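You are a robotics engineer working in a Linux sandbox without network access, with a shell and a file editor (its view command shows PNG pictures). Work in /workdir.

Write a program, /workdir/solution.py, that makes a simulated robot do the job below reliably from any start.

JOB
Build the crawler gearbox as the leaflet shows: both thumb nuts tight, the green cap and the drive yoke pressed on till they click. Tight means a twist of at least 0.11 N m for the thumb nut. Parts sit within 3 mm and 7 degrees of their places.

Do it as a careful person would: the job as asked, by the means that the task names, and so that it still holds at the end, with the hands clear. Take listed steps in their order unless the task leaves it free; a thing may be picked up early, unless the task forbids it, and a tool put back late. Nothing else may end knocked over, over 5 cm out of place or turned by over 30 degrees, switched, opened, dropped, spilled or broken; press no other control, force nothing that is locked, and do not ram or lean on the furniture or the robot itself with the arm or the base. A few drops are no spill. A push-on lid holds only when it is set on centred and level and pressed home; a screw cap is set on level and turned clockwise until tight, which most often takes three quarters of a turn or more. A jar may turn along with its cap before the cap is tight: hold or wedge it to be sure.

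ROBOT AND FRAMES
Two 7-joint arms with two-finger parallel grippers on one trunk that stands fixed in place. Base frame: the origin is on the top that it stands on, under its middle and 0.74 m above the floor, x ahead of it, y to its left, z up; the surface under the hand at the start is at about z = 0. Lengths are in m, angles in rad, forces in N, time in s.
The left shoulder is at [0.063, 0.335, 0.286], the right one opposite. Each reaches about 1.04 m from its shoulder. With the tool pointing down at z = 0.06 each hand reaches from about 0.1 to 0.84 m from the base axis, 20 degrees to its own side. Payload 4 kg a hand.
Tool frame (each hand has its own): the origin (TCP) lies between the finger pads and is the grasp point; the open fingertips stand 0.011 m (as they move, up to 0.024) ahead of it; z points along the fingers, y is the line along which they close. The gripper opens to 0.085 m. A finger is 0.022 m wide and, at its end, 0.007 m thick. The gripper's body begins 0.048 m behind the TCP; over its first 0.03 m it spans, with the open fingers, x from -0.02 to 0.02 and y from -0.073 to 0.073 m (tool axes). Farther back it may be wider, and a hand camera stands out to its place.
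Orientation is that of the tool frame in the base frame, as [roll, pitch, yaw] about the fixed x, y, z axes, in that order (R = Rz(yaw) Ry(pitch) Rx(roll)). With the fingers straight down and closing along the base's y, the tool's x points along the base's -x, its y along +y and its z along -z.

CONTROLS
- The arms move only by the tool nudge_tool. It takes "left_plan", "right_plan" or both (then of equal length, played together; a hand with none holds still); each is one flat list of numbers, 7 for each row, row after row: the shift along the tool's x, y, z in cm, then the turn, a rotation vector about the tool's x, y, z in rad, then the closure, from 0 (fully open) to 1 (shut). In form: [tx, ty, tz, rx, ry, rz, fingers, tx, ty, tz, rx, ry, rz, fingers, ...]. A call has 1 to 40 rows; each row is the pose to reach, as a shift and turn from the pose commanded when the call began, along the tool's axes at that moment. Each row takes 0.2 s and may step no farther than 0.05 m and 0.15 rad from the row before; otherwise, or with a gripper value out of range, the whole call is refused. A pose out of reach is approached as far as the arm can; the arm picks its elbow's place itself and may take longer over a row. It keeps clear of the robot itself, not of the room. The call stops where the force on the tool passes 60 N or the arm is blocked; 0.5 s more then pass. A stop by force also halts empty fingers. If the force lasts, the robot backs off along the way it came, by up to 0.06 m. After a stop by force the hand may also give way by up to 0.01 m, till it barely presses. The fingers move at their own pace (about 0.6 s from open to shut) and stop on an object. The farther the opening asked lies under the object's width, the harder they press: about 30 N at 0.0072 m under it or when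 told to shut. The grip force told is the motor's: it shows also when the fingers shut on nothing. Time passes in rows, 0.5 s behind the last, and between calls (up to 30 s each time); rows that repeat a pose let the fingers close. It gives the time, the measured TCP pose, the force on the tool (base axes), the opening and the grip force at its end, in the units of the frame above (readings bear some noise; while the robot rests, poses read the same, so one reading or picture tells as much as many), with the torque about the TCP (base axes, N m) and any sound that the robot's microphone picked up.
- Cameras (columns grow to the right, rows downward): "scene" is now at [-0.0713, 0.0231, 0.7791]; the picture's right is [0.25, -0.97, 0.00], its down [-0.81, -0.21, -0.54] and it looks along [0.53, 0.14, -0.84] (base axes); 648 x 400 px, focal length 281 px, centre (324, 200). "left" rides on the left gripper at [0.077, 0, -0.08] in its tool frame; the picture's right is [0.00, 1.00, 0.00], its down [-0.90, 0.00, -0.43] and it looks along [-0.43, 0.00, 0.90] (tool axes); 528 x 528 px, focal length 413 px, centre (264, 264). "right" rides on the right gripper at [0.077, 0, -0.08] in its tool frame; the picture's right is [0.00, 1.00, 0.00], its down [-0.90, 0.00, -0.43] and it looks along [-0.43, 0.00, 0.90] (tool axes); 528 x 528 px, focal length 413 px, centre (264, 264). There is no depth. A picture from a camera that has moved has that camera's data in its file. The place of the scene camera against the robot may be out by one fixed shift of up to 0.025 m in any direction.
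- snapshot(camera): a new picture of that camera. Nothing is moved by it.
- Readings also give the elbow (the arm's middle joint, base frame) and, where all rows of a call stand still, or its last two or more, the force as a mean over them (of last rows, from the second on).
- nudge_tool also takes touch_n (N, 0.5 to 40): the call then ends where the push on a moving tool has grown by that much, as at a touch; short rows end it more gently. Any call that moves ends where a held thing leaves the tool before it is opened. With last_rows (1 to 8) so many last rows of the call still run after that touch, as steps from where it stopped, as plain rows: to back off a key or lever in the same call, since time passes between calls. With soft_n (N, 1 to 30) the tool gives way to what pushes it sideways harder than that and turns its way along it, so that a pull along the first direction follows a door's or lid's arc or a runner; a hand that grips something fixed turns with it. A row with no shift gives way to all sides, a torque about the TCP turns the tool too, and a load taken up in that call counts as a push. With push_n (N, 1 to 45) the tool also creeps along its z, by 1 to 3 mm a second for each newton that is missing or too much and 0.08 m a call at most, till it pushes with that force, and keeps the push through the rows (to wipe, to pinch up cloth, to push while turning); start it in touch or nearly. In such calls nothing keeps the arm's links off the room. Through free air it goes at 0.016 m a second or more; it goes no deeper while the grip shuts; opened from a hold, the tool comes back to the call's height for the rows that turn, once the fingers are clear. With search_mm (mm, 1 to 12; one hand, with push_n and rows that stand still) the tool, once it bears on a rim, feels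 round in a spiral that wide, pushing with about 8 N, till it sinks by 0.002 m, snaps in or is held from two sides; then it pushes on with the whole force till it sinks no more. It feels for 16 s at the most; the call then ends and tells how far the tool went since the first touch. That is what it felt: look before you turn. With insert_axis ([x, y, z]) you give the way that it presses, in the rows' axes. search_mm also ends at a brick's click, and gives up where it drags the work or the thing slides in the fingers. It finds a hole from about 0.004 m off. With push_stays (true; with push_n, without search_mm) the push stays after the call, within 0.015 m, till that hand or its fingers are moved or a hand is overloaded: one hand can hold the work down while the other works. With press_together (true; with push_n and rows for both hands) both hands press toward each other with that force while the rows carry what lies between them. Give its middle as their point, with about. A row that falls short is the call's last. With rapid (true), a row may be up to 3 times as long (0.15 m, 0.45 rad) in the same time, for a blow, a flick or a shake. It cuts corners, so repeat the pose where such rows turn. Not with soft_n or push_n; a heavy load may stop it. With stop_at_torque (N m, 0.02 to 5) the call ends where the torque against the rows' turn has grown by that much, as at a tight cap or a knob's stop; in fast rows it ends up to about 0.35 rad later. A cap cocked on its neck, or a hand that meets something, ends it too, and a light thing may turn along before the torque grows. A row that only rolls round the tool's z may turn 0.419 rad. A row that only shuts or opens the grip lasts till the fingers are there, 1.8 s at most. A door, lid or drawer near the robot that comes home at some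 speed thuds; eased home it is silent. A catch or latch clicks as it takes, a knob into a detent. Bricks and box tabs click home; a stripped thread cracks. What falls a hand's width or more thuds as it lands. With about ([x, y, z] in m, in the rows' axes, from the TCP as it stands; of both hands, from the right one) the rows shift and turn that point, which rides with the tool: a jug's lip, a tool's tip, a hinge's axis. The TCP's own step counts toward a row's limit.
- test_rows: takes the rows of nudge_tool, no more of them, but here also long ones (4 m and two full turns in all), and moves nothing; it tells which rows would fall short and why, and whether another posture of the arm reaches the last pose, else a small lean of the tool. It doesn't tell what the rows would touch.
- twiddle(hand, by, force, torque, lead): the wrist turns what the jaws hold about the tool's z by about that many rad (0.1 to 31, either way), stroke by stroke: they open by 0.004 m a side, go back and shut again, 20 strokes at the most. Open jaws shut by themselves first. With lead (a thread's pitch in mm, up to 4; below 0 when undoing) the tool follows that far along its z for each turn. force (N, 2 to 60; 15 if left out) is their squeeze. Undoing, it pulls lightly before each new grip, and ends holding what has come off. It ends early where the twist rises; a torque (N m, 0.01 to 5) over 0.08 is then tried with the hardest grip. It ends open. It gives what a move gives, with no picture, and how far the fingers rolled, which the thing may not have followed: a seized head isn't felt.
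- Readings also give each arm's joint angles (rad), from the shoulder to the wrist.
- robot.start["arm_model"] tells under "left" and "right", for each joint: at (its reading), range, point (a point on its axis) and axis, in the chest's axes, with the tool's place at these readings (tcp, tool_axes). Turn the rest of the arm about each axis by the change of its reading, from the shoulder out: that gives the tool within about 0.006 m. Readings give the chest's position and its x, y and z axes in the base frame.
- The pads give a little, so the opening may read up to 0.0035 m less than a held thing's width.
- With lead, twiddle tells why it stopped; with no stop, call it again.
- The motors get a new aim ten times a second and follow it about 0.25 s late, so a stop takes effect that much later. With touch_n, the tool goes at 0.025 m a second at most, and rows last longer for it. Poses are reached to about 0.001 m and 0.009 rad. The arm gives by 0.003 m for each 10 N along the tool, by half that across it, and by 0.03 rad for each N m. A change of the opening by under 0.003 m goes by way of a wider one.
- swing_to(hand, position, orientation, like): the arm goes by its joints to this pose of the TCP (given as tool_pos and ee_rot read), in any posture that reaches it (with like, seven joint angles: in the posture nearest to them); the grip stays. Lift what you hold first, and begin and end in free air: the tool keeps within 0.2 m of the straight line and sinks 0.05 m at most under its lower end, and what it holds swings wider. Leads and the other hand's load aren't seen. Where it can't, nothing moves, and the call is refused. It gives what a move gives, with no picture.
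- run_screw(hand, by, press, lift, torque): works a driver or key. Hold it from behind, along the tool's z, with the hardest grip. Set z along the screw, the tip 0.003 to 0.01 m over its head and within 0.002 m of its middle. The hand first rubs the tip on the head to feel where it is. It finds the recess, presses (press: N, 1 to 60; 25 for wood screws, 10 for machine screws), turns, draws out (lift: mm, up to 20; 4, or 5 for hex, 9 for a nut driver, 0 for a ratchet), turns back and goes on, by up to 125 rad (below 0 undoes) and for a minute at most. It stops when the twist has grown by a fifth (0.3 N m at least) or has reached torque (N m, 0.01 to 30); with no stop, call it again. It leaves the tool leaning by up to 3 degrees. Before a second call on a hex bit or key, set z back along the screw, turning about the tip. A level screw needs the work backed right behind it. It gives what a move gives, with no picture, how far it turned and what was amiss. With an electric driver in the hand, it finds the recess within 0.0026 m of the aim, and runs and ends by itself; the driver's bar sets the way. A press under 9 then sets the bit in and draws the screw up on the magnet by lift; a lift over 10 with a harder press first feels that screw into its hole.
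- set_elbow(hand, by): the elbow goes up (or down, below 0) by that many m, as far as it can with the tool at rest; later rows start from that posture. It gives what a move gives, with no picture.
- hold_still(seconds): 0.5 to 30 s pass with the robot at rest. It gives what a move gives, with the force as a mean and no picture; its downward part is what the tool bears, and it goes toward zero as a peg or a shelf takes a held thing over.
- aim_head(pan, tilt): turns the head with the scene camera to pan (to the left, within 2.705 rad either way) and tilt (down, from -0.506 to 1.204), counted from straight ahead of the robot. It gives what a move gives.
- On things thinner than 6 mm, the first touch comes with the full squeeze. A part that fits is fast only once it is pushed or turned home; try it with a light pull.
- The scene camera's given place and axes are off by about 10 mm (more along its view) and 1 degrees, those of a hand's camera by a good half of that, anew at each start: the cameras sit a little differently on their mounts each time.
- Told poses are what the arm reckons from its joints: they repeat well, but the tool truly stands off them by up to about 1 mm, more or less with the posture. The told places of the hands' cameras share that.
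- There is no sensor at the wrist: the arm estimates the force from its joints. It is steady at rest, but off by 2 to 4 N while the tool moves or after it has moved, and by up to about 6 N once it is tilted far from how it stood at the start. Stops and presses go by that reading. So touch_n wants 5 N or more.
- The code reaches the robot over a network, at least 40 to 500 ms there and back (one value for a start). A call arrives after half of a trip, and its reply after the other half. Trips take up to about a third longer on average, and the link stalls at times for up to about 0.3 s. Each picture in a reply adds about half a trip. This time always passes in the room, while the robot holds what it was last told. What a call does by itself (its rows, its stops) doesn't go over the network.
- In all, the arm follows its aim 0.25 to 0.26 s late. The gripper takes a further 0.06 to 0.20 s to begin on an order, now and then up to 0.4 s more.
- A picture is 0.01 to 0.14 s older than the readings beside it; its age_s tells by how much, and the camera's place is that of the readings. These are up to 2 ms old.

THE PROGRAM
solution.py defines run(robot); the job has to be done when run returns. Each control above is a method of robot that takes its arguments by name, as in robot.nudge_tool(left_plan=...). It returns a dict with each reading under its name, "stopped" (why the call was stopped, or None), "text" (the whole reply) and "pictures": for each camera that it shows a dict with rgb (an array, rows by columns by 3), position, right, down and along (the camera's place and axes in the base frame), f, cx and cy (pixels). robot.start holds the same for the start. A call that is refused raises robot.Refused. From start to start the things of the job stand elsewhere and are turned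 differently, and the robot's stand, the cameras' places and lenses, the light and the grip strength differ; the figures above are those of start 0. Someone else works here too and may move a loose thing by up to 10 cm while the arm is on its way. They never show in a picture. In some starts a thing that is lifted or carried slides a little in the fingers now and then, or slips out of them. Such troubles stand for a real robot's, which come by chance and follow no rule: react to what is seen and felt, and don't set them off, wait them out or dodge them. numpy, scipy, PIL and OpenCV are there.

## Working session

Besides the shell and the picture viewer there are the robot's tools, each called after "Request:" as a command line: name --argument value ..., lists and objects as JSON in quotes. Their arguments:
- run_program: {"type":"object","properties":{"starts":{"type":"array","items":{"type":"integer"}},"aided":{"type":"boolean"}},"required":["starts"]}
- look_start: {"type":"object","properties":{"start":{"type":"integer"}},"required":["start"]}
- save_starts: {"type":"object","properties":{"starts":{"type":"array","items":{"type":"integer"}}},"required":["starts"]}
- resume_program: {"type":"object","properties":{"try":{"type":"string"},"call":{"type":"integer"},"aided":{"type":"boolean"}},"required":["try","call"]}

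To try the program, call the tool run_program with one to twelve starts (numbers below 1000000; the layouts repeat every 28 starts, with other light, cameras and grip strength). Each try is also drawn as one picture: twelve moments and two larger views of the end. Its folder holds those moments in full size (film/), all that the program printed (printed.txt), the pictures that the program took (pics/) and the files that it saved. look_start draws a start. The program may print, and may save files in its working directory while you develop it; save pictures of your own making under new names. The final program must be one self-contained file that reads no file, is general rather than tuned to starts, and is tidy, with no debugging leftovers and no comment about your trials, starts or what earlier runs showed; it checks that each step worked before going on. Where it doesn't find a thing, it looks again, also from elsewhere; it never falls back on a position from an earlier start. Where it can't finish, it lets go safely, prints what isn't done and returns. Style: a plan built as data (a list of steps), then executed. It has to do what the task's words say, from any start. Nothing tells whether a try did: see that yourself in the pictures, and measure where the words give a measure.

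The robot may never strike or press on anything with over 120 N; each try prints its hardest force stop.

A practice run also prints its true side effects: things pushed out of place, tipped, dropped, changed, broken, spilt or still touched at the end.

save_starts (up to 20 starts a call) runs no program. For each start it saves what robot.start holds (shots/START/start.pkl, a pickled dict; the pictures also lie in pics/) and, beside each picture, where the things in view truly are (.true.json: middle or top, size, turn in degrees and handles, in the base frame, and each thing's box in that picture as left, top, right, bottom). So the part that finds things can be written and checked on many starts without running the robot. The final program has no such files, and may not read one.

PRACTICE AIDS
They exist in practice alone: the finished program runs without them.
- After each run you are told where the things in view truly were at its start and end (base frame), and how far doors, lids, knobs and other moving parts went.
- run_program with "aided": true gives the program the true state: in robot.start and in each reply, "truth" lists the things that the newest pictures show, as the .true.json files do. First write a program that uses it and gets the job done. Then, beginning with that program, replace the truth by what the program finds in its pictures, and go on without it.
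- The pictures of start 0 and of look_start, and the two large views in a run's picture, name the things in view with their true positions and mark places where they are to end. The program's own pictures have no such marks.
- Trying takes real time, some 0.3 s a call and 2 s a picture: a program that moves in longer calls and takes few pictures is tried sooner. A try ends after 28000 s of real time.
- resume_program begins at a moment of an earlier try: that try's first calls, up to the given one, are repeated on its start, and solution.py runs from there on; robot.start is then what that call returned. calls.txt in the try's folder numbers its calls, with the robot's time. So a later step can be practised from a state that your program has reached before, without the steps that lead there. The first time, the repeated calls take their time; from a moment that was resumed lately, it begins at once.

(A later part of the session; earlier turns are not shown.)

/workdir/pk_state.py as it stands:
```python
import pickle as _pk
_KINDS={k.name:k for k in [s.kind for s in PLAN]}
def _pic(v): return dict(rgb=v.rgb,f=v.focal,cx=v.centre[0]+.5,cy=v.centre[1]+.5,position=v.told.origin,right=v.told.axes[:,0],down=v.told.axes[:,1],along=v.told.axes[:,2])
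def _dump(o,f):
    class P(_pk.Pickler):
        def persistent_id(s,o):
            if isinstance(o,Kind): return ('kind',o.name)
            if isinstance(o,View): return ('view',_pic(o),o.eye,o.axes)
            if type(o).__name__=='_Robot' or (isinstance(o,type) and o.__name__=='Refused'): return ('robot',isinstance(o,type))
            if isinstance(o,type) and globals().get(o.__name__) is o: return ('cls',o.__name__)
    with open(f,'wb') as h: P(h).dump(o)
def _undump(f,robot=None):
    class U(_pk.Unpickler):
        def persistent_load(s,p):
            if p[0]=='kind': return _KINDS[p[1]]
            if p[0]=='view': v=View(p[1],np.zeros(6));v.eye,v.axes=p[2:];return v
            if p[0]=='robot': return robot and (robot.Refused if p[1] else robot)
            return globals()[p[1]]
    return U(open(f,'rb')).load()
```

```bash
cd /workdir; ls; wc -l src/*; cat build.sh
```

```text
ba.py
ba2.py
ba3.py
base0.py
base1.py
build.sh
col.py
crop.py
dev_tail.py
dims.py
dims2.py
exv.py
find1.py
lg.sh
lib0.py
lint.py
mock.py
montage.py
old
ortho.py
pics
pk.py
pk_state.py
pool.py
runs
shots
sm.py
solution.py
src
start0
sub.py
t10.py
t11.py
t12.py
t13.py
t14.py
t15.py
t16.py
t17.py
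t18.py
t19.py
t2.py
t20.py
t21.py
t22.py
t23.py
t24.py
t25.py
t26.py
t27.py
t28.py
t29.py
t3.py
t30.py
t31.py
t32.py
t33.py
t34.py
t35.py
t36.py
t37.py
t38.py
t39.py
t4.py
t40.py
t41.py
t42.py
t43.py
t44.py
t45.py
t5.py
t6.py
t7.py
t8.py
t9.py
t_feat.py
t_find.py
t_map.py
vhead.py
  119 src/00_head.py
  209 src/10_parts.py
  182 src/20_vision.py
  181 src/25_find.py
  182 src/27_strays.py
  112 src/30_table.py
  289 src/40_hand.py
  157 src/45_bench.py
  504 src/50_job.py
    8 src/90_run.py
 1943 total
#!/bin/bash
# build.sh [dev LAST [DROP-expr(i,step) [SEED [RESUME [extra code]]]]]
cd /workdir; cat src/*.py > solution.py
if [ "$1" = dev ]; then echo "LAST=${2:-20};DROP=lambda i,step:${3:-0};SEED=${4:-0};RESUME='$5';$6" >> solution.py; cat pk_state.py dev_tail.py >> solution.py; fi
python3 -c "import ast;ast.parse(open('solution.py').read())"; python3 -m pyflakes solution.py 2>/dev/null | head
```

```bash
cd /workdir; cat sm.py; ls runs 2>/dev/null | tail -30; ls | grep 032
```

```text
import sys,re
# compact summary: troubles, drops, seeks, odd checks
for r in sys.argv[1:]:
    out=[];step='-';said=None
    for l in open(f'runs/{r}/log.txt').read().split('\n'):
        t=None;l=re.sub(r' +',' ',l).replace('[ ','[').replace(' ]',']');w=l.split()
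        z=lambda s:re.sub(r'\.\d*','',s)
        if l.startswith('STEP'): step=w[1]
        elif l.startswith('survey') and '{}' not in l: t=l[:120]
        elif l.startswith(' approach') and ('lean 0.00' not in l or 'turn 0.00' not in l or 'slack 6' in l or 'aside' in l): t='A'+l[l.index(']')+1:].replace(' head ',' h').replace(' lean ',' l').replace(' turn ',' t').replace(' slack ',' s').replace(' call ',' #').replace('left','L').replace('right','R')
        elif l.startswith(' located') and min(map(float,w[-2:]))<.45: t='loc %s %s/%s'%(w[1],w[-2],w[-1])
        elif l.startswith(' watch') and abs(float(w[3]))>.6: t='slide %s %s'%(w[1],w[3])
        elif l.startswith(' ELBOW') and 125<abs(int(w[2])) and 'E' in __import__('os').environ: t='E'+w[1][0]+w[2]
        elif 'leant' in l: t='LEANT'+w[0]
        elif 'search_mm' in l: t='S'
        elif 'heard' in l and 'snap' not in l: t='<'+l.split('heard')[1][2:8]+'>'
        elif l.startswith(' LOST'): t='LOST'+z(l[l.index('from')+4:l.index(' to ')])
        elif l.startswith(' DROP'): t=z(l[1:])
        elif l.startswith(' seek'): t='seek'
        elif l.startswith(' examined'): t='ex '+w[1]+(z(l[l.index('['):l.index(']')+1])+'-' if 'None' in l else ' '+z(l[l.rindex('['):l.rindex(']')+1])+l[l.rindex(']')+1:].replace(' tilt ',' t').replace(' yaw ',' y').replace(' astray ',' a'))
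        elif l.startswith(' set_down'): t='put'+z(l[9:l.index(']')+1])+l[l.index(']')+1:].replace(' head ',' h').replace(' lean ',' l')
        elif l.startswith(' check') and (abs(float(w[3]))>1.5 or float(w[5])<.45 or float(w[8])<.3): t='chk %s %s/%s/%s'%(w[1],w[3],w[5],w[8])
        elif l.startswith(' !! swept'): t='SWEPT'+z(l[12:])
        elif l.startswith('GOT'): t=l
        elif l.startswith('!!'): t='!'+l.split(': ',1)[-1].replace('the ','').replace('there is ','').replace('fingers ','')[:40]
        elif l.startswith('END') or l.startswith('FAILED') or 'Error' in l: t=l[:90]
        if t and out and (t+';'==out[-1] or t.startswith(('El3','put')) and 0): t=None
        if t:
            if said!=step: out.append('\n  %s:'%step);said=step
            out.append(t+';')
    print('==',r,' '.join(out)[:int(__import__('os').environ.get('W',2500))])
028_start65
028_start66
028_start68
028_start69
029_start59
030_start69
031_start84
031_start85
031_start86
031_start87
031_start88
031_start89
031_start90
031_start91
031_start92
031_start93
031_start94
031_start97
032_start14
032_start15
032_start16
032_start17
032_start18
032_start19
032_start20
032_start21
032_start22
032_start23
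032_start24
032_start25
```

```bash
cd /workdir; W=2500 python3 sm.py 032_start{14,15,16,17,18,19,20,21,22,23,24,25}
```

```text
== 032_start14 
  2: A R h0.00 l0.25 t0.00 s12 #287; put [228 225 26] h0.00 l0.25; LOST [229 224 88]; <thud |>; !right hand did not get there: stopped in; chk v45 -0.4/0.18/0.00; seek; ex v50[244 152 12]-; 
  8: !large gear is not seen clearly; chk v98 0.1/0.20/0.01; seek; ex v103 [342 -151 7] t0.00 y0.00 a0; 
  12: S; 
  14: seek; ex v153[276 7 12]-; !no bearing is in sight; chk v163 -1.5/0.22/0.00; seek; ex v176[277 7 12]-; !no bearing is in sight; chk v186 -1.8/0.26/0.00; seek; ex v199[277 7 12]-; !no bearing is in sight; chk v209 -1.9/0.21/0.00; seek; ex v222[277 7 12]-; !no bearing is in sight; chk v232 -1.2/0.17/0.00; seek; ex v245[277 7 12]-; !no bearing is in sight; chk v255 -1.5/0.19/0.00; seek; ex v268[277 7 12]-; !no bearing is in sight; chk v278 -1.5/0.22/0.00; seek; ex v291[277 7 12]-; !no bearing is in sight; chk v301 -1.1/0.20/0.00;  if r.get('clock',0)>4400: raise RuntimeError('dev time limit'); RuntimeError: dev time limit;
== 032_start15 
  6: A R h-2.09 l0.25 t0.00 s12 #461; put [380 -298 26] h-1.57 l0.25; 
  18: A L h0.52 l0.25 t0.00 s12 #1062; put [184 -195 26] h0.52 l0.25; 
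  19: A R h0.26 l0.25 t0.00 s12 #1124; put [347 -240 26] h0.26 l0.25; END call 1212;
== 032_start16 
  2: !did not close on bearing; chk v42 -0.2/0.19/0.00; seek; ex v46 [483 -205 3] t0.00 y0.00 a0; A R h2.88 l0.25 t0.00 s12 #386; put [380 -210 26] h2.36 l0.25; chk v50 -0.3/0.20/0.00; 
  8: A L h0.26 l0.25 t0.00 s12 #701; put [167 -195 23] h0.26 l0.25; loc v90 0.36/0.64; 
  15: LOST [351 192 88]; <thud |>; !right hand did not get there: stopped in; seek; ex v138[278 -3 12]-; ex v145 [318 101 8] t0.00 y0.00 a0; 
  18: A R h2.09 l0.25 t0.00 s12 #1287; put [380 -195 26] h2.09 l0.25; 
  19: A R h2.62 l0.45 t0.00 s12 #1367; put [380 -207 27] h1.57 l0.45; END call 1440;
== 032_start17 
  2: !bearing is not seen clearly; chk v42 0.3/0.24/0.00; seek; ex v47[158 183 12]-; ex v54 [68 179 3] t0.00 y0.00 a0; A R h0.00 l0.25 t0.00 s12 #416; put [153 180 27] h0.00 l0.25; chk v58 0.1/0.23/0.00; 
  3: slide v68 3.75; 
  4: slide v75 0.75; S; 
  8: A L h-0.52 l0.25 t0.00 s12 #697; put [197 -223 23] h-0.52 l0.25; loc v99 0.44/0.66; 
  13: A R h0.00 l0.25 t0.00 s12 #927; put [168 195 27] h0.00 l0.25; 
  16: A R h-0.26 l0.25 t0.00 s12 #1094; put [233 224 26] h-0.26 l0.25; 
  19: END call 1280;
== 032_start18 
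  8: loc v76 0.44/0.57; 
  12: A R h0.52 l0.25 t0.00 s12 #701; put [198 224 26] h0.52 l0.25; 
  14: A R h-0.26 l0.45 t0.00 s12 #803; put [203 224 27] h-0.26 l0.45; 
  19: A L h1.05 l0.45 t0.00 s12 #1043; put [171 -193 27] h1.05 l0.45; END call 1107;
== 032_start19 
  0: A R h-0.26 l0.65 t0.00 s12 #208; put [145 -46 26] h-0.26 l0.65; 
  2: !bearing is not seen clearly; chk v44 -0.6/0.26/0.00; seek; ex v49[88 79 12]-; ex v55 [-3 94 3] t0.00 y0.00 a0; A R h2.09 l0.25 t0.00 s12 #438; put [156 119 26] h2.62 l0.25; chk v59 -0.4/0.22/0.00; 
  14: !out of right hand's reach; chk v134 -1.6/0.23/0.00; A R h-0.79 l0.25 t0.00 s12 #995; put [244 225 26] h-0.79 l0.25; chk v138 -1.8/0.23/0.00; 
  19: A L h0.79 l0.25 t0.00 s12 #1248; put [213 -226 26] h0.79 l0.25; END call 1311;
== 032_start20 
  14: A R h-1.05 l0.25 t0.00 s12 #811; put [169 196 26] h-1.05 l0.25; 
  15: A R h0.26 l0.25 t0.00 s12 #883; put [158 180 26] h0.26 l0.25; 
  19: A L h-3.14 l0.25 t0.00 s12 #1080; put [412 -195 26] h-3.14 l0.25; slide v150 -0.75; END call 1144;
== 032_start21 
  6: A L h0.26 l0.25 t0.00 s12 #477; put [182 -165 26] h0.26 l0.25; 
  12: LOST [277 -54 82]; !bearing has slipped out; 
  14: A R h1.05 l0.25 t0.00 s12 #880; put [154 88 26] h1.05 l0.25; 
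  17: A L h-0.26 l0.25 t0.00 s12 #1038; put [227 -269 24] h-0.26 l0.25; 
  19: A L h-0.26 l0.25 t0.00 s12 #1168; put [153 -179 26] h-0.26 l0.25; END call 1239;
== 032_start22 
  3: slide v48 0.75; 
  7: A L h-0.26 l0.25 t0.00 s12 #484; put [166 -194 25] h-0.26 l0.25; !out of left hand's reach; chk v73 0.3/0.14/0.01; A L h-0.79 l0.25 t0.00 s12 #534; put [167 -195 25] h0.26 l0.25; chk v77 0.4/0.12/0.01; !out of left hand's reach; chk v80 0.4/0.15/0.01; A L h-2.62 l0.00 t0.00 s12 aside-5 #590; put [175 -195 23] h-3.14 l0.00; chk v84 -0.2/0.17/0.01; S; slide v90 1.00; slide v91 4.00; S; !idler gear does not go on; put [185 -14 30] h-1.56 l0.00; chk v96 0.1/0.14/0.02; !idler gear is not where it was; chk v99 -0.2/0.16/0.02; 
  15: A R h-0.26 l0.25 t0.00 s12 #1055; put [173 194 26] h-0.26 l0.25; 
  17: A L h-1.57 l0.25 t0.00 s12 #1172; put [155 -72 23] h-1.57 l0.25; 
  19: END call 1318;
== 032_start23 
  0: !bearing is not seen clearly; chk v30 -0.3/0.16/0.00; seek; ex v35 [402 -197 3] t0.00 y0.00 a0; 
  10: A L h1.05 l0.45 t0.00 s12 #726; put [231 -254 27] h0.52 l0.45; 
  16: A L h-1.05 l0.25 t0.00 s12 #1008; put [157 -63 26] h-1.05 l0.25; 
  19: END call 1224;
== 032_start24 
  4: A R h1.57 l0.25 t0.00 s12 #389; put [410 -162 39] h1.57 l0.25; 
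  6: A L h0.00 l0.25 t0.00 s12 #497; put [167 -195 26] h0.00 l0.25; 
  8: A L h0.26 l0.25 t0.00 s12 #627; put [167 -195 23] h0.26 l0.25; loc v82 0.34/0.70; 
  11: LOST [365 -13 87]; !right hand did not get there: stopped in; chk v103 -0.4/0.27/0.09; seek; ex v108 [340 -100 14] t0.00 y1.00 a1; LOST [341 -100 31]; !right hand did not get there: stopped in; chk v110 -0.3/0.27/0.08; seek; ex v115 [352 -83 15] t0.07 y1.20 a1; A R h1.20 l0.45 t-0.07 s12 #953; put [365 -13 34] h1.62 l0.38; chk v117 -0.3/0.24/0.08; !bridge is not seen clearly; chk v121 0.1/0.25/0.07; seek; ex v126 [364 -12 13] t0.00 y1.62 a1; LOST [365 -12 88]; !right hand did not get there: stopped in; chk v128 0.1/0.25/0.10; seek; ex v133 [329 -14 16] t0.00 y1.49 a1; A R h1.49 l0.45 t0.00 s12 #1142; LOST [326 -14 12]; !right hand did not get there: stopped in; chk v135 -0.3/0.27/0.09; seek; ex v140 [335 -13 12] t0.00 y1.62 a1; A L h-1.52 l-0.30 t0.00 s6 #1208; put [365 -15 37] h-1.52 l-0.30; chk v142 0.2/0.25/0.07; !bridge is not seen clearly; chk v146 0.2/0.25/0.07; seek; ex v151 [365 -16 13] t0.00 y1.62 a1; put [365 -14 35] h1.62 l0.00; chk v153 0.0/0.26/0.09; !bridge is not seen clearly; chk v157 0.2/0.21/0.07; seek; ex v162 [365 -13 13] t0.00 y1.62 a1; put [365 -14 35] h1.62 l0.00; chk v164 -0.3/0.29/0.09; !bridge is not seen clearly; chk v168 0.5/0.24/0.07; seek; ex v173 [365 -13 13] t0.00 y1.62 a1; put [365 -13 35] h-1.52 l0.00; chk v175 0.1/0.26/0.08; !bridge is not seen clearly; FAILED bridge;
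== 032_start25 
  2: A R h1.57 l0.00 t0.00 s12 aside-5 #287; put [170 159 24] h1.57 l0.00; 
  7: A L h0.79 l0.45 t0.00 s12 #511; put [201 -178 25] h0.79 l0.45; 
  10: S; 
  12: A R h-0.26 l0.25 t0.00 s12 #746; put [228 225 26] h-0.26 l0.25; S; 
  13: A R h-0.52 l0.45 t0.00 s12 #818; put [201 223 27] h-0.52 l0.45; 
  14: A L h0.00 l0.65 t0.00 s12 #881; put [236 225 26] h0.00 l0.65; 
  15: A R h0.26 l0.25 t0.00 s12 #971; put [173 195 26] h0.26 l0.25; 
  17: A L h2.36 l0.25 t0.00 s12 #1096; put [157 -165 23] h2.88 l0.25; S; 
  18: A L h-0.26 l0.25 t0.00 s12 #1164; put [199 -224 26] h-0.26 l0.25; S; 
  19: A L h-2.88 l0.25 t0.00 s12 #1227; put [397 -44 26] h-2.88 l0.25; slide v167 -0.75; S; END call 1292;
```

```bash
cd /workdir; cat src/50_job.py src/90_run.py
```

```text
# ---------------------------------------------------------------------------
# Taking hold of a part
# ---------------------------------------------------------------------------

LEANS = (-1.15, 0.66)


@dataclass(frozen=True)
class Approach:
    """How a part is taken: by which hand, how it is turned and set aside, what width the fingers meet
    and how far they open, the direction that it comes from, and by how much it then leans on to tip
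    the part toward the upright. Only from a direct approach can the part be built in; an endwise
    one takes a lying part by its ends, to bring it into the open."""
    hand: Hand
    head: float
    lean: float
    aside: float
    width: float
    opening: float
    out: np.ndarray
    turn: float
    direct: bool
    endwise: bool

    def pose(self, part):
        """A direct approach has the usual grip. Else the pads cover as much of the part as they can
        while the fingertips stay off the ground, before and after the part is tipped."""
        kind = part.kind
        if self.direct:
            return Pose(part.frame.at(kind.tip * UP), self.head).back(fingertip_lead(self.width))
        low, top = (0, kind.height / MM) if self.endwise else kind.body[0][1:]
        line = part.frame.at(np.linspace(low, top, 9)[:, None] * MM * UP)
        pose = Pose(line[4], self.head, self.lean)
        line, corners = pose.frame.local(line), pose.frame.local(part.frame.at(kind.corners))
        x, z = np.mgrid[-12:12.1:1, -10:16.1:0.5].reshape(2, -1) * MM
        inside = np.minimum(HALF_PAD - np.abs(line[:, :1] - x), z - line[:, 2:])
        merit = inside.clip(0, 4 * MM).mean(axis=0) - 0.03 * np.hypot(x - self.aside, z)
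        may_drop = 3 * MM * kind.flat
        for lean, gap in ((self.lean, 0.5 * MM), (self.lean + self.turn, 0.5 * MM - may_drop)):
            up = Pose(ZERO, self.head, lean).frame.axes[2]
            merit -= (corners @ up).min() + gap > x * up[0] + z * up[2] - HALF_PAD * abs(up[0])
        best = merit.argmax()
        return pose.moved(pose.frame.axes @ (x[best], 0, z[best])).back(fingertip_lead(self.width))


def strain(lean):
    return np.interp(abs(lean), (0, 0.6, 1.2), (0, 4.8, 13))


def approaches(part, hand):
    """The ways in which a hand might take a part, each with a cost that does not yet count room."""
    kind, axis = part.kind, part.frame.axes[:, 2]
    heads = part.frame.yaw + np.arange(0, 2 * np.pi, np.pi if kind is BRIDGE else np.pi / 12)
    leans = (0.0, 0.25, 0.45, 0.65) + ((-0.3, -0.7, -1.0) if part.astray else ())
    for head, lean, aside, slack in itertools.product(heads, leans, (0.0, 5 * MM, -5 * MM), (12 * MM, 6 * MM)):
        direct = not (part.astray or lean or aside)
        skew, tilt = abs(axis @ heading(head + QUARTER)), np.arctan2(axis @ heading(head), axis[2])
        out = UP if part.astray or kind.rest else turned(head, lean)[:, 2]
        width, endwise = kind.width, skew > 0.95
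        tippings = [(wrap(goal - tilt), abs(np.sin(goal) if kind.reversible else goal / QUARTER))
                    for goal in ((0.0, QUARTER, -QUARTER, np.pi) if part.astray else (0.0,))]
        if endwise:
            width, skew, tippings = kind.height, np.hypot(axis @ heading(head), axis[2]), [(0.0, 1.1)]
        for turn, left in tippings:
            turn += np.clip(np.clip(lean + turn, -0.6, 0.6) - (lean + turn), -0.3, 0.3) * (abs(turn) > 0.6 and not kind.rest)
            if within(lean + turn, LEANS) and skew < (0.55 if kind.flat else 0.3) and not (aside and abs(turn) > 0.6):
                cost = (0.5 * abs(wrap(head - hand.along_base)) + strain(lean) + 2.5 * bool(aside)
                        + (strain(lean + turn) if part.astray else 7 * (not direct))
                        + 15 * skew + 30 * left + 4 * (slack < 10 * MM) + hand.parked * (0.5 + 3 * part.astray))
                yield cost, Approach(hand, head, lean, aside, width, width + slack, out, turn, direct, endwise)


def ways_into_the_open(part, obstacles):
    """The straight ways, shortest first, by which a part could slide to where it has room all round."""
    ways = spread(0, 0.18, 5 * MM)[:, None, None] * CIRCLE
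    gaps = obstacles.query(part.middle + ways)[0]
    passable = np.logical_and.accumulate(gaps > min(gaps[0, 0], part.kind.width / 2) - 1.5 * MM)
    arrived = passable & (obstacles.query(part.middle * (1, 1, 0) + ways)[0] > part.kind.width / 2 + 25 * MM)
    arrived[:4] = False
    return ways[arrived & (np.cumsum(arrived, axis=0) == 1)]


def sweeps(part, hands, table):
    """The ways in which a hand's shut fingertips can come down behind a part and push it into the open."""
    others, everything = table.obstacles(without=part), table.obstacles()
    corners = part.frame.at(part.kind.corners)
    for way in ways_into_the_open(part, others):
        along = way / np.linalg.norm(way)
        behind = part.middle + (((corners - part.middle) @ along).min() - 15 * MM) * along
        for aside, lean, quarters, hand in itertools.product((0, 5, -5, 10, -10), (0.0, 0.3, -0.3, 0.6), range(4), hands):
            tip = behind * (1, 1, 0) + aside * MM * np.cross(UP, along)
            tip[2] = max(corners[:, 2].min(), 0) + 2.5 * MM + HALF_PAD * abs(np.sin(lean))
            start = Pose(tip, bearing_of(way) + quarters * QUARTER, lean).back(fingertip_lead(0))
            poses = [start.back(0.1), start, start.moved(way), start.moved(way).back(0.1)]
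            if (all(map(hand.joints, poses)) and room(hand.way(poses[:2], 0.012), 0, everything) > 0
                    and room(hand.way(poses, 0.012), 0, others) > -1 * MM and hand.gets_to(poses[0], 0, everything)):
                yield hand, poses


@dataclass
class Grasp:
    """A part in a hand: its frame in the tool's axes and, as it is seen, in the camera's."""
    part: Part
    approach: Approach
    hold: Frame
    seen: Frame = None

    @property
    def hand(self):
        return self.approach.hand

    @property
    def frame(self):
        return self.hand.tool.carrying(self.hold)

    @property
    def middle(self):
        return self.frame.at(self.part.kind.height / 2 * UP)

    @property
    def holds(self):
        return abs(self.hand.opening - self.approach.width) < 4.5 * MM

    def pose_for(self, place, head):
        """The tool's pose that has the part's foot, upright, at this place."""
        pose = Pose(ZERO, head)
        return pose.moved(place - pose.frame.at(self.hold.origin))

    def pose_to_rest(self, place, head):
        """The tool's pose that has the part, tipped as was planned, resting on this place."""
        pose = Pose(ZERO, head, self.approach.lean + self.approach.turn)
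        corners = pose.frame.carrying(self.hold).at(self.part.kind.corners)
        return pose.moved(place - np.append(corners[:, :2].mean(axis=0), corners[:, 2].min()))

    def head_for(self, yaw, period, wanted):
        """The hand's heading, nearest to the one wanted, that gives the part this yaw."""
        return nearest(self.hand.pose.head + yaw - self.frame.yaw, period, wanted)

    def watch(self):
        """Look whether the part is still held, and follow it where it has slid along the fingers."""
        view, kind = self.hand.look(), self.part.kind
        if not self.holds:
            raise Trouble(f"the {kind.name} has slipped out")
        if self.seen is None:
            frame, _ = fit([view], kind.edges + kind.marks, self.frame, shifts(AHEAD, LEFT), 1.5 * MM)
        else:
            frame, slides = view.told.carrying(self.seen), np.linspace(-6, 6, 49) * MM
            support = votes([view], kind.edges + kind.marks, frame, -slides[:, None] * UP)
            slide = slides[np.argmax(support * (1 - 0.03 * np.abs(slides) / MM))]
            frame, self.hold = frame.moved(-slide * UP), self.hold.moved(slide * UP)
        self.seen = view.told.relative(frame)


# ---------------------------------------------------------------------------
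# The job
# ---------------------------------------------------------------------------

CRUISE = 88 * MM
NUT_TORQUE = 0.18
TRIES = 20


class Job:
    def __init__(self, robot):
        self.bench = Bench(robot)
        self.table = self.bench.table
        self.troubles = Trouble, robot.Refused
        self.grasp, self.way_out = None, UP
        self.lost_at, self.tried, self.had_trouble = None, [], False

    def penalty(self, hand, pose):
        """What was tried before in this step is chosen less readily."""
        return sum(6 for other, old in self.tried if other is hand and abs(wrap(old.head - pose.head)) < 0.4
                   and apart(old.position, pose.position) < 0.02)

    # Fetching a part

    def choose_part(self, kind):
        """The part of this kind to take next. One that has gone missing is looked for first."""
        base = self.bench.hand.base.origin
        if self.lost_at is not None:
            self.bench.seek(kind, self.lost_at)
            self.lost_at = None
        if not self.table.listed(kind) and kind.rest:
            self.table.loose.append(Part(kind, self.table.rest_of(kind)))
        if not self.table.listed(kind):
            self.bench.look_again()
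        if not self.table.listed(kind):
            self.bench.seek(kind, base)
        if not self.table.listed(kind):
            raise Trouble(f"no {kind.name} is in sight")
        return min(self.table.listed(kind),
                   key=lambda part: (not part.examined, self.table.amid_clutter(part), apart(part.middle, base)))

    def choose_approach(self, part):
        """The best way to take a part: as upright as can be, within easy reach, with room to spare.
        Where there is none, the part is looked at anew, and after that pushed into the open."""
        obstacles, least, best = self.table.obstacles(without=part), np.inf, None
        options = [option for hand in self.bench.hands for option in approaches(part, hand)]
        for cost, approach in sorted(options, key=lambda option: option[0]):
            if cost >= least:
                break
            hand, pose = approach.hand, approach.pose(part)
            above = pose.moved(0.1 * approach.out)
            way = [pose] + hand.line(pose, above, 0.012)
            postures = [hand.joints(step) for step in way]
            if None in postures:
                continue
            spare = room(way, approach.opening, obstacles)
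            cost += (np.interp(spare / MM, (-1, 3, 12), (28, 9, 0)) + self.penalty(hand, pose)
                     + 3 * max(0, abs(postures[0][6]) - 2) + 8 * max(0, abs(postures[0][3] - 1.7) - 0.6))
            if spare > -1 * MM and cost < least and hand.gets_to(above, approach.opening, obstacles):
                least, best = cost, approach
        if best is None:
            if self.had_trouble and (part.astray or not part.kind.rest) and part.kind is not BRIDGE:
                self.sweep(part)
            self.lose(part)
            raise Trouble(f"there is no room to take the {part.kind.name}")
        self.tried.append((best.hand, best.pose(part)))
        return best

    def sweep(self, part):
        untried = ((hand, poses) for hand, poses in sweeps(part, self.bench.hands, self.table)
                   if not self.penalty(hand, poses[1]))
        for hand, (above, start, end, _) in itertools.islice(untried, 1):
            self.tried.append((hand, start))
            self.bench.use(hand)
            hand.grip(0)
            self.bench.go(above)
            self.way_out = -above.frame.axes[:, 2]
            hand.glide(start.back(0.03))
            if hand.feel(start) < 2 * MM:
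                hand.feel(end, step=5 * MM)
                part.frame = part.frame.moved(hand.aim.position - start.position)

    def lose(self, part):
        """Strike a part off the list, so that it is looked for anew."""
        self.table.loose = [other for other in self.table.loose if other is not part]
        self.lost_at = part.middle

    def locate(self, part, approach):
        """Measure a part from straight above and from over its grasp; gives the approach to match."""
        kind, hand, known = part.kind, approach.hand, part.frame
        above = approach.pose(part).moved(0.1 * approach.out)
        beyond, obstacles = above.moved(-0.055 * heading(above.head)), self.table.obstacles()
        fits = room([beyond], approach.opening, obstacles) > 15 * MM and hand.gets_to(beyond, approach.opening, obstacles)
        views = [self.bench.look_from(beyond if fits else above)]
        self.table.note(views[0])
        if part not in self.table.loose:
            self.lost_at = known.origin if self.table.lacks(kind) else None
        if part not in self.table.listed(kind) or apart(known.origin, part.frame.origin) > 8 * MM:
            raise Trouble(f"the {kind.name} is not where it was")
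        motions = shifts(AHEAD, LEFT) + (shifts(UP) + turns(0.08, UP) if kind is BRIDGE else [])
        part.frame, _ = fit(views, kind.edges, part.frame, motions, 3 * MM if part.examined else 8 * MM)
        if kind is BRIDGE:
            part.frame = right_way_round(views, kind.edges, part.frame)
            approach = replace(approach, head=nearest(part.frame.yaw, np.pi, approach.head))
        hand.glide(above)
        hand.swing(approach.pose(part).moved(0.045 * approach.out))
        views.append(hand.look())
        part.frame, _ = fit(views, kind.edges, part.frame, motions)
        self.shares = [fit([view], kind.edges, part.frame, shifts(AHEAD, LEFT), 0)[1] for view in views]
        if (min(self.shares) < 0.25 or np.mean(self.shares) < kind.share) and not part.examined:
            self.lose(part)
            raise Trouble(f"the {kind.name} is not seen clearly")
        if kind is YOKE:
            part.frame = find_prongs(views, part.frame)
        return approach

    def take(self, part):
        kind, approach = part.kind, self.choose_approach(part)
        hand = approach.hand
        self.bench.use(hand)
        hand.grip(approach.opening)
        if part.astray:
            self.bench.go(approach.pose(part).moved(0.1 * approach.out))
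        else:
            self.way_out = approach.out
            approach = self.locate(part, approach)
        pose = approach.pose(part)
        hand.glide(pose.moved(0.03 * approach.out))
        allowed = (1 if approach.direct else 2.5) * MM
        if all(hand.feel(pose, step) > allowed for step in (4 * MM, 1.5 * MM)):
            self.lose(part)
            raise Trouble(f"the fingers touched something beside the {kind.name}")
        hand.grip(0)
        hold = hand.tool.relative(part.frame)
        grasp = Grasp(part, approach, hold.moved(-hand.tool.local(part.middle)[1] * LEFT))
        if not grasp.holds:
            self.lose(part)
            hand.grip(approach.opening)
            raise Trouble(f"the fingers did not close on the {kind.name}")
        self.table.loose.remove(part)
        self.grasp = grasp
        if approach.direct:
            grasp.watch()

    def lift(self):
        grasp = self.grasp
        bottom = grasp.frame.at(grasp.part.kind.corners)[:, 2].min()
        height = grasp.hand.aim.position[2] - bottom + CRUISE
        grasp.hand.rise(self.way_out, max(height, 0.15) if grasp.approach.turn else height)
        self.way_out = UP

    def resting_poses(self):
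        """Poses that put the held part down, best first: the bridge on its stand, any other part on
        a free spot from which it can be taken next."""
        grasp, hand, kind = self.grasp, self.grasp.hand, self.grasp.part.kind
        if kind is BRIDGE:
            stand = self.table.rest_of(BRIDGE)
            yield grasp.pose_to_rest(stand.origin, grasp.head_for(stand.yaw, np.pi, hand.along_base))
            return
        obstacles = self.table.obstacles()
        spots = self.table.cells[::3, ::3].reshape(-1, 3)
        free = obstacles.query(spots + 10 * MM * UP)[0] - kind.reach
        costs = (np.linalg.norm(spots[:, :2] - grasp.frame.origin[:2], axis=1) + 8 * np.maximum(0.035 - free, 0)
                 + 2 * np.maximum(np.linalg.norm(spots[:, :2] - np.clip(spots[:, :2], *OPEN_ZONE), axis=1) - 0.06, 0))
        axis = grasp.pose_to_rest(ZERO, 0.0).frame.carrying(grasp.hold).axes[:, 2]
        lies = abs(axis[2]) < 0.7
        next_turn = bearing_of(axis) * (lies and (grasp.approach.endwise or not kind.reversible))
        next_lean = lies * (0.55 if kind.rest else 0.25)
        for index in [index for index in np.argsort(costs) if free[index] > 12 * MM and costs[index] < 1.0]:
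            for turn in sorted(np.arange(-5, 7) * np.pi / 6, key=abs):
                pose = grasp.pose_to_rest(spots[index], hand.aim.head + turn)
                again = Pose(spots[index], pose.head + next_turn, next_lean).back(0.03)
                way, next_way = ([end.moved(z * UP) for z in (0.0, 0.05, 0.1)] for end in (pose, again))
                if (all(map(hand.at_ease, way)) and any(all(map(other.at_ease, next_way)) for other in self.bench.hands)
                        and room(way + next_way, max(kind.width, hand.opening) + 12 * MM, obstacles) > 12 * MM
                        and not self.penalty(hand, pose)):
                    yield pose

    def set_down(self):
        """Put the held part down by feel, tipped as was planned."""
        grasp, hand, kind = self.grasp, self.grasp.hand, self.grasp.part.kind
        self.lift()
        obstacles = self.table.obstacles()
        for pose in itertools.chain(itertools.islice(self.resting_poses(), 60), [grasp.approach.pose(grasp.part)]):
            above = pose.at_height(max(hand.aim.position[2], pose.position[2] + CRUISE))
            if hand.route(hand.aim, above, hand.opening, obstacles):
                break
        self.tried.append((hand, pose))
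        self.bench.go(above)
        hand.glide(pose.moved(12 * MM * UP))
        hand.feel(pose.moved(-4 * MM * UP), step=1.5 * MM)
        if not grasp.holds:
            raise Trouble(f"the {kind.name} has slipped out")
        upward = grasp.frame.axes[2, 2]
        if (abs(upward) if kind.reversible else upward) > 0.9:
            foot = np.append(grasp.middle[:2], kind.rest * (kind is BRIDGE))
            self.table.loose.append(Part(kind, Frame(foot, turned(grasp.frame.yaw))))
        else:
            self.lost_at = grasp.middle
        self.let_go()

    def let_go(self):
        hand, self.grasp = self.grasp.hand, None
        hand.grip(hand.opening + 8 * MM if hand.closure == 1 else hand.opening)
        hand.rise(UP, max(ABOVE_PARTS, hand.aim.position[2] + 0.03))

    # Building a part in

    def bring(self, step):
        """Carry the held part over its pin or pocket. One that may be fast there already is not
        pulled off again, but only turned as it should be."""
        grasp, hand = self.grasp, self.grasp.hand
        period = {BRIDGE: 2 * np.pi, YOKE: np.pi}.get(step.kind)
        over_pin = apart(hand.base.local(grasp.frame.origin), (step.x, 0)) < 3 * MM
        if step.fastening and over_pin and step.seat + self.height_above(step) < step.mouth - 3 * MM:
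            if period:
                hand.glide(replace(hand.aim, head=grasp.head_for(hand.base.yaw, period, hand.aim.head)))
            return
        self.lift()
        for either in self.bench.hands:
            either.clicked = False
        head = grasp.head_for(hand.base.yaw, period, hand.along_base) if period else hand.along_base
        self.bench.go(grasp.pose_for(hand.base.at([step.x, 0, CRUISE]), head))
        if step.mouth + 8 * MM < CRUISE:
            hand.glide(grasp.pose_for(hand.base.at([step.x, 0, step.mouth + 8 * MM]), head))
            hand.swing(hand.aim)

    def insert(self, step):
        """Feel the held part down onto its seat, searching where it sticks."""
        grasp, hand = self.grasp, self.grasp.hand
        allowed = step.mouth - step.seat - 3 * MM if step.fastening else 2.5 * MM
        for move in ("feel", "search") * 3 + ("feel",):
            grasp.watch()
            if self.height_above(step) < allowed:
                return
            if move == "feel":
                hand.feel(hand.aim.moved(-(self.height_above(step) + 2 * MM) * UP))
            else:
                hand.play([hand.aim] * 3, push_n=10, search_mm=3)
            if self.height_above(step) < allowed and grasp.holds:
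                return
        raise Trouble(f"the {step.name} does not go on")

    def height_above(self, step):
        return self.grasp.hand.base.local(self.grasp.frame.origin)[2] - step.seat

    def snap_on(self, step):
        """Press ever harder till the part has clicked. One that is home without a click is only
        reported, as a pull would draw its shaft out of the gears."""
        hand = self.grasp.hand
        for force in (10, 15, 15, 20, 25, None):
            if any(either.clicked for either in self.bench.hands):
                return
            if force:
                hand.play([hand.aim] * 8, push_n=force)
        self.grasp.watch()
        if self.height_above(step) > 3 * MM:
            raise Trouble(f"the {step.name} does not click")
        print(f"{step.name}: pressed home, but no click was heard")

    def screw_down(self, step):
        """Turn the nut till the torque stops it, and a further try does not turn it on."""
        hand, stopped = self.grasp.hand, False
        for _ in range(8):
            stopped_before, (stopped, rolled) = stopped, hand.twiddle(25.0, NUT_TORQUE)
            if stopped and stopped_before and rolled < 1.5:
                return
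        raise Trouble(f"the {step.name} does not get tight")

    def accept(self, step):
        """Tell from two views whether the part sits in its place; if so, count it as built in.
        One that sits too high or is wrongly turned is listed, to be taken again."""
        hand = self.bench.hand
        seat = Frame(hand.base.at([step.x, 0, step.seat]), hand.base.axes)
        views = self.bench.inspect(hand)
        frame = find_seated(views, step.kind, seat)
        if frame is None:
            return False
        self.lost_at = None
        self.table.loose = [part for part in self.table.loose if apart(part.middle, seat.origin) > 14 * MM]
        frame = find_prongs(views, frame) if step.kind is YOKE else frame
        too_high = seat.local(frame.origin)[2] > 1.7 * MM and not step.fastening
        if too_high or abs(np.sin(frame.yaw - seat.yaw)) > 0.07:
            self.table.loose.append(Part(step.kind, frame, examined=True))
            return False
        self.table.built.append(Part(step.kind, seat))
        self.bench.remember(views)
        return True

    def attempt(self, step):
        """One go at a step; tells whether it is done. After trouble the part may have fallen into its
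        place. A part that cannot be taken upright is first set down where it can."""
        if self.had_trouble and not step.fastening and self.accept(step):
            return True
        self.take(self.choose_part(step.kind))
        if not self.grasp.approach.direct:
            self.set_down()
            return False
        self.bring(step)
        self.insert(step)
        if step.fastening:
            {"snap": self.snap_on, "screw": self.screw_down}[step.fastening](step)
        self.let_go()
        self.lost_at = self.bench.hand.base.at([step.x, 0, step.seat])
        if not self.accept(step):
            raise Trouble(f"the {step.name} does not sit in its place")
        return True

    def recover(self):
        """Put down what is held or note where it was lost, and bring the hand up."""
        hand, grasp = self.bench.hand, self.grasp
        hand.play([hand.aim] * 3)
        if grasp and grasp.holds:
            self.set_down()
            return
        if grasp:
            part, self.grasp = grasp.part, None
            hand.grip(grasp.approach.width + 8 * MM)
            if part.kind.rest and not part.astray and apart(grasp.frame.origin, part.frame.origin) < 15 * MM:
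                self.table.loose.append(replace(part, examined=False))
            else:
                self.lost_at = grasp.middle
        hand.rise(self.way_out, ABOVE_PARTS)
        self.way_out = UP

    def persist(self, name, action):
        """Repeat an action till it tells that it is done, clearing up after each trouble."""
        self.tried, self.had_trouble, untidy = [], False, False
        for _ in range(TRIES):
            try:
                if untidy:
                    self.recover()
                untidy = False
                if action():
                    return True
            except self.troubles as trouble:
                print(f"{name}: {trouble}")
                self.had_trouble = untidy = True
        return False

    def prepare(self):
        self.bench.survey()
        return True

    def withdraw(self):
        self.recover()
        for hand in sorted(self.bench.hands, key=lambda hand: hand is not self.bench.hand):
            hand.park(self.table.obstacles())
        return True


def run(robot):
    job = Job(robot)
    steps = list(PLAN)
    if job.persist("looking over the table", job.prepare):
        while steps and job.persist(steps[0].name, partial(job.attempt, steps[0])):
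            steps.pop(0)
    job.persist("withdrawing the hands", job.withdraw)
    print("Not done: " + ", ".join(step.name for step in steps) if steps else "The gearbox is built.")
```

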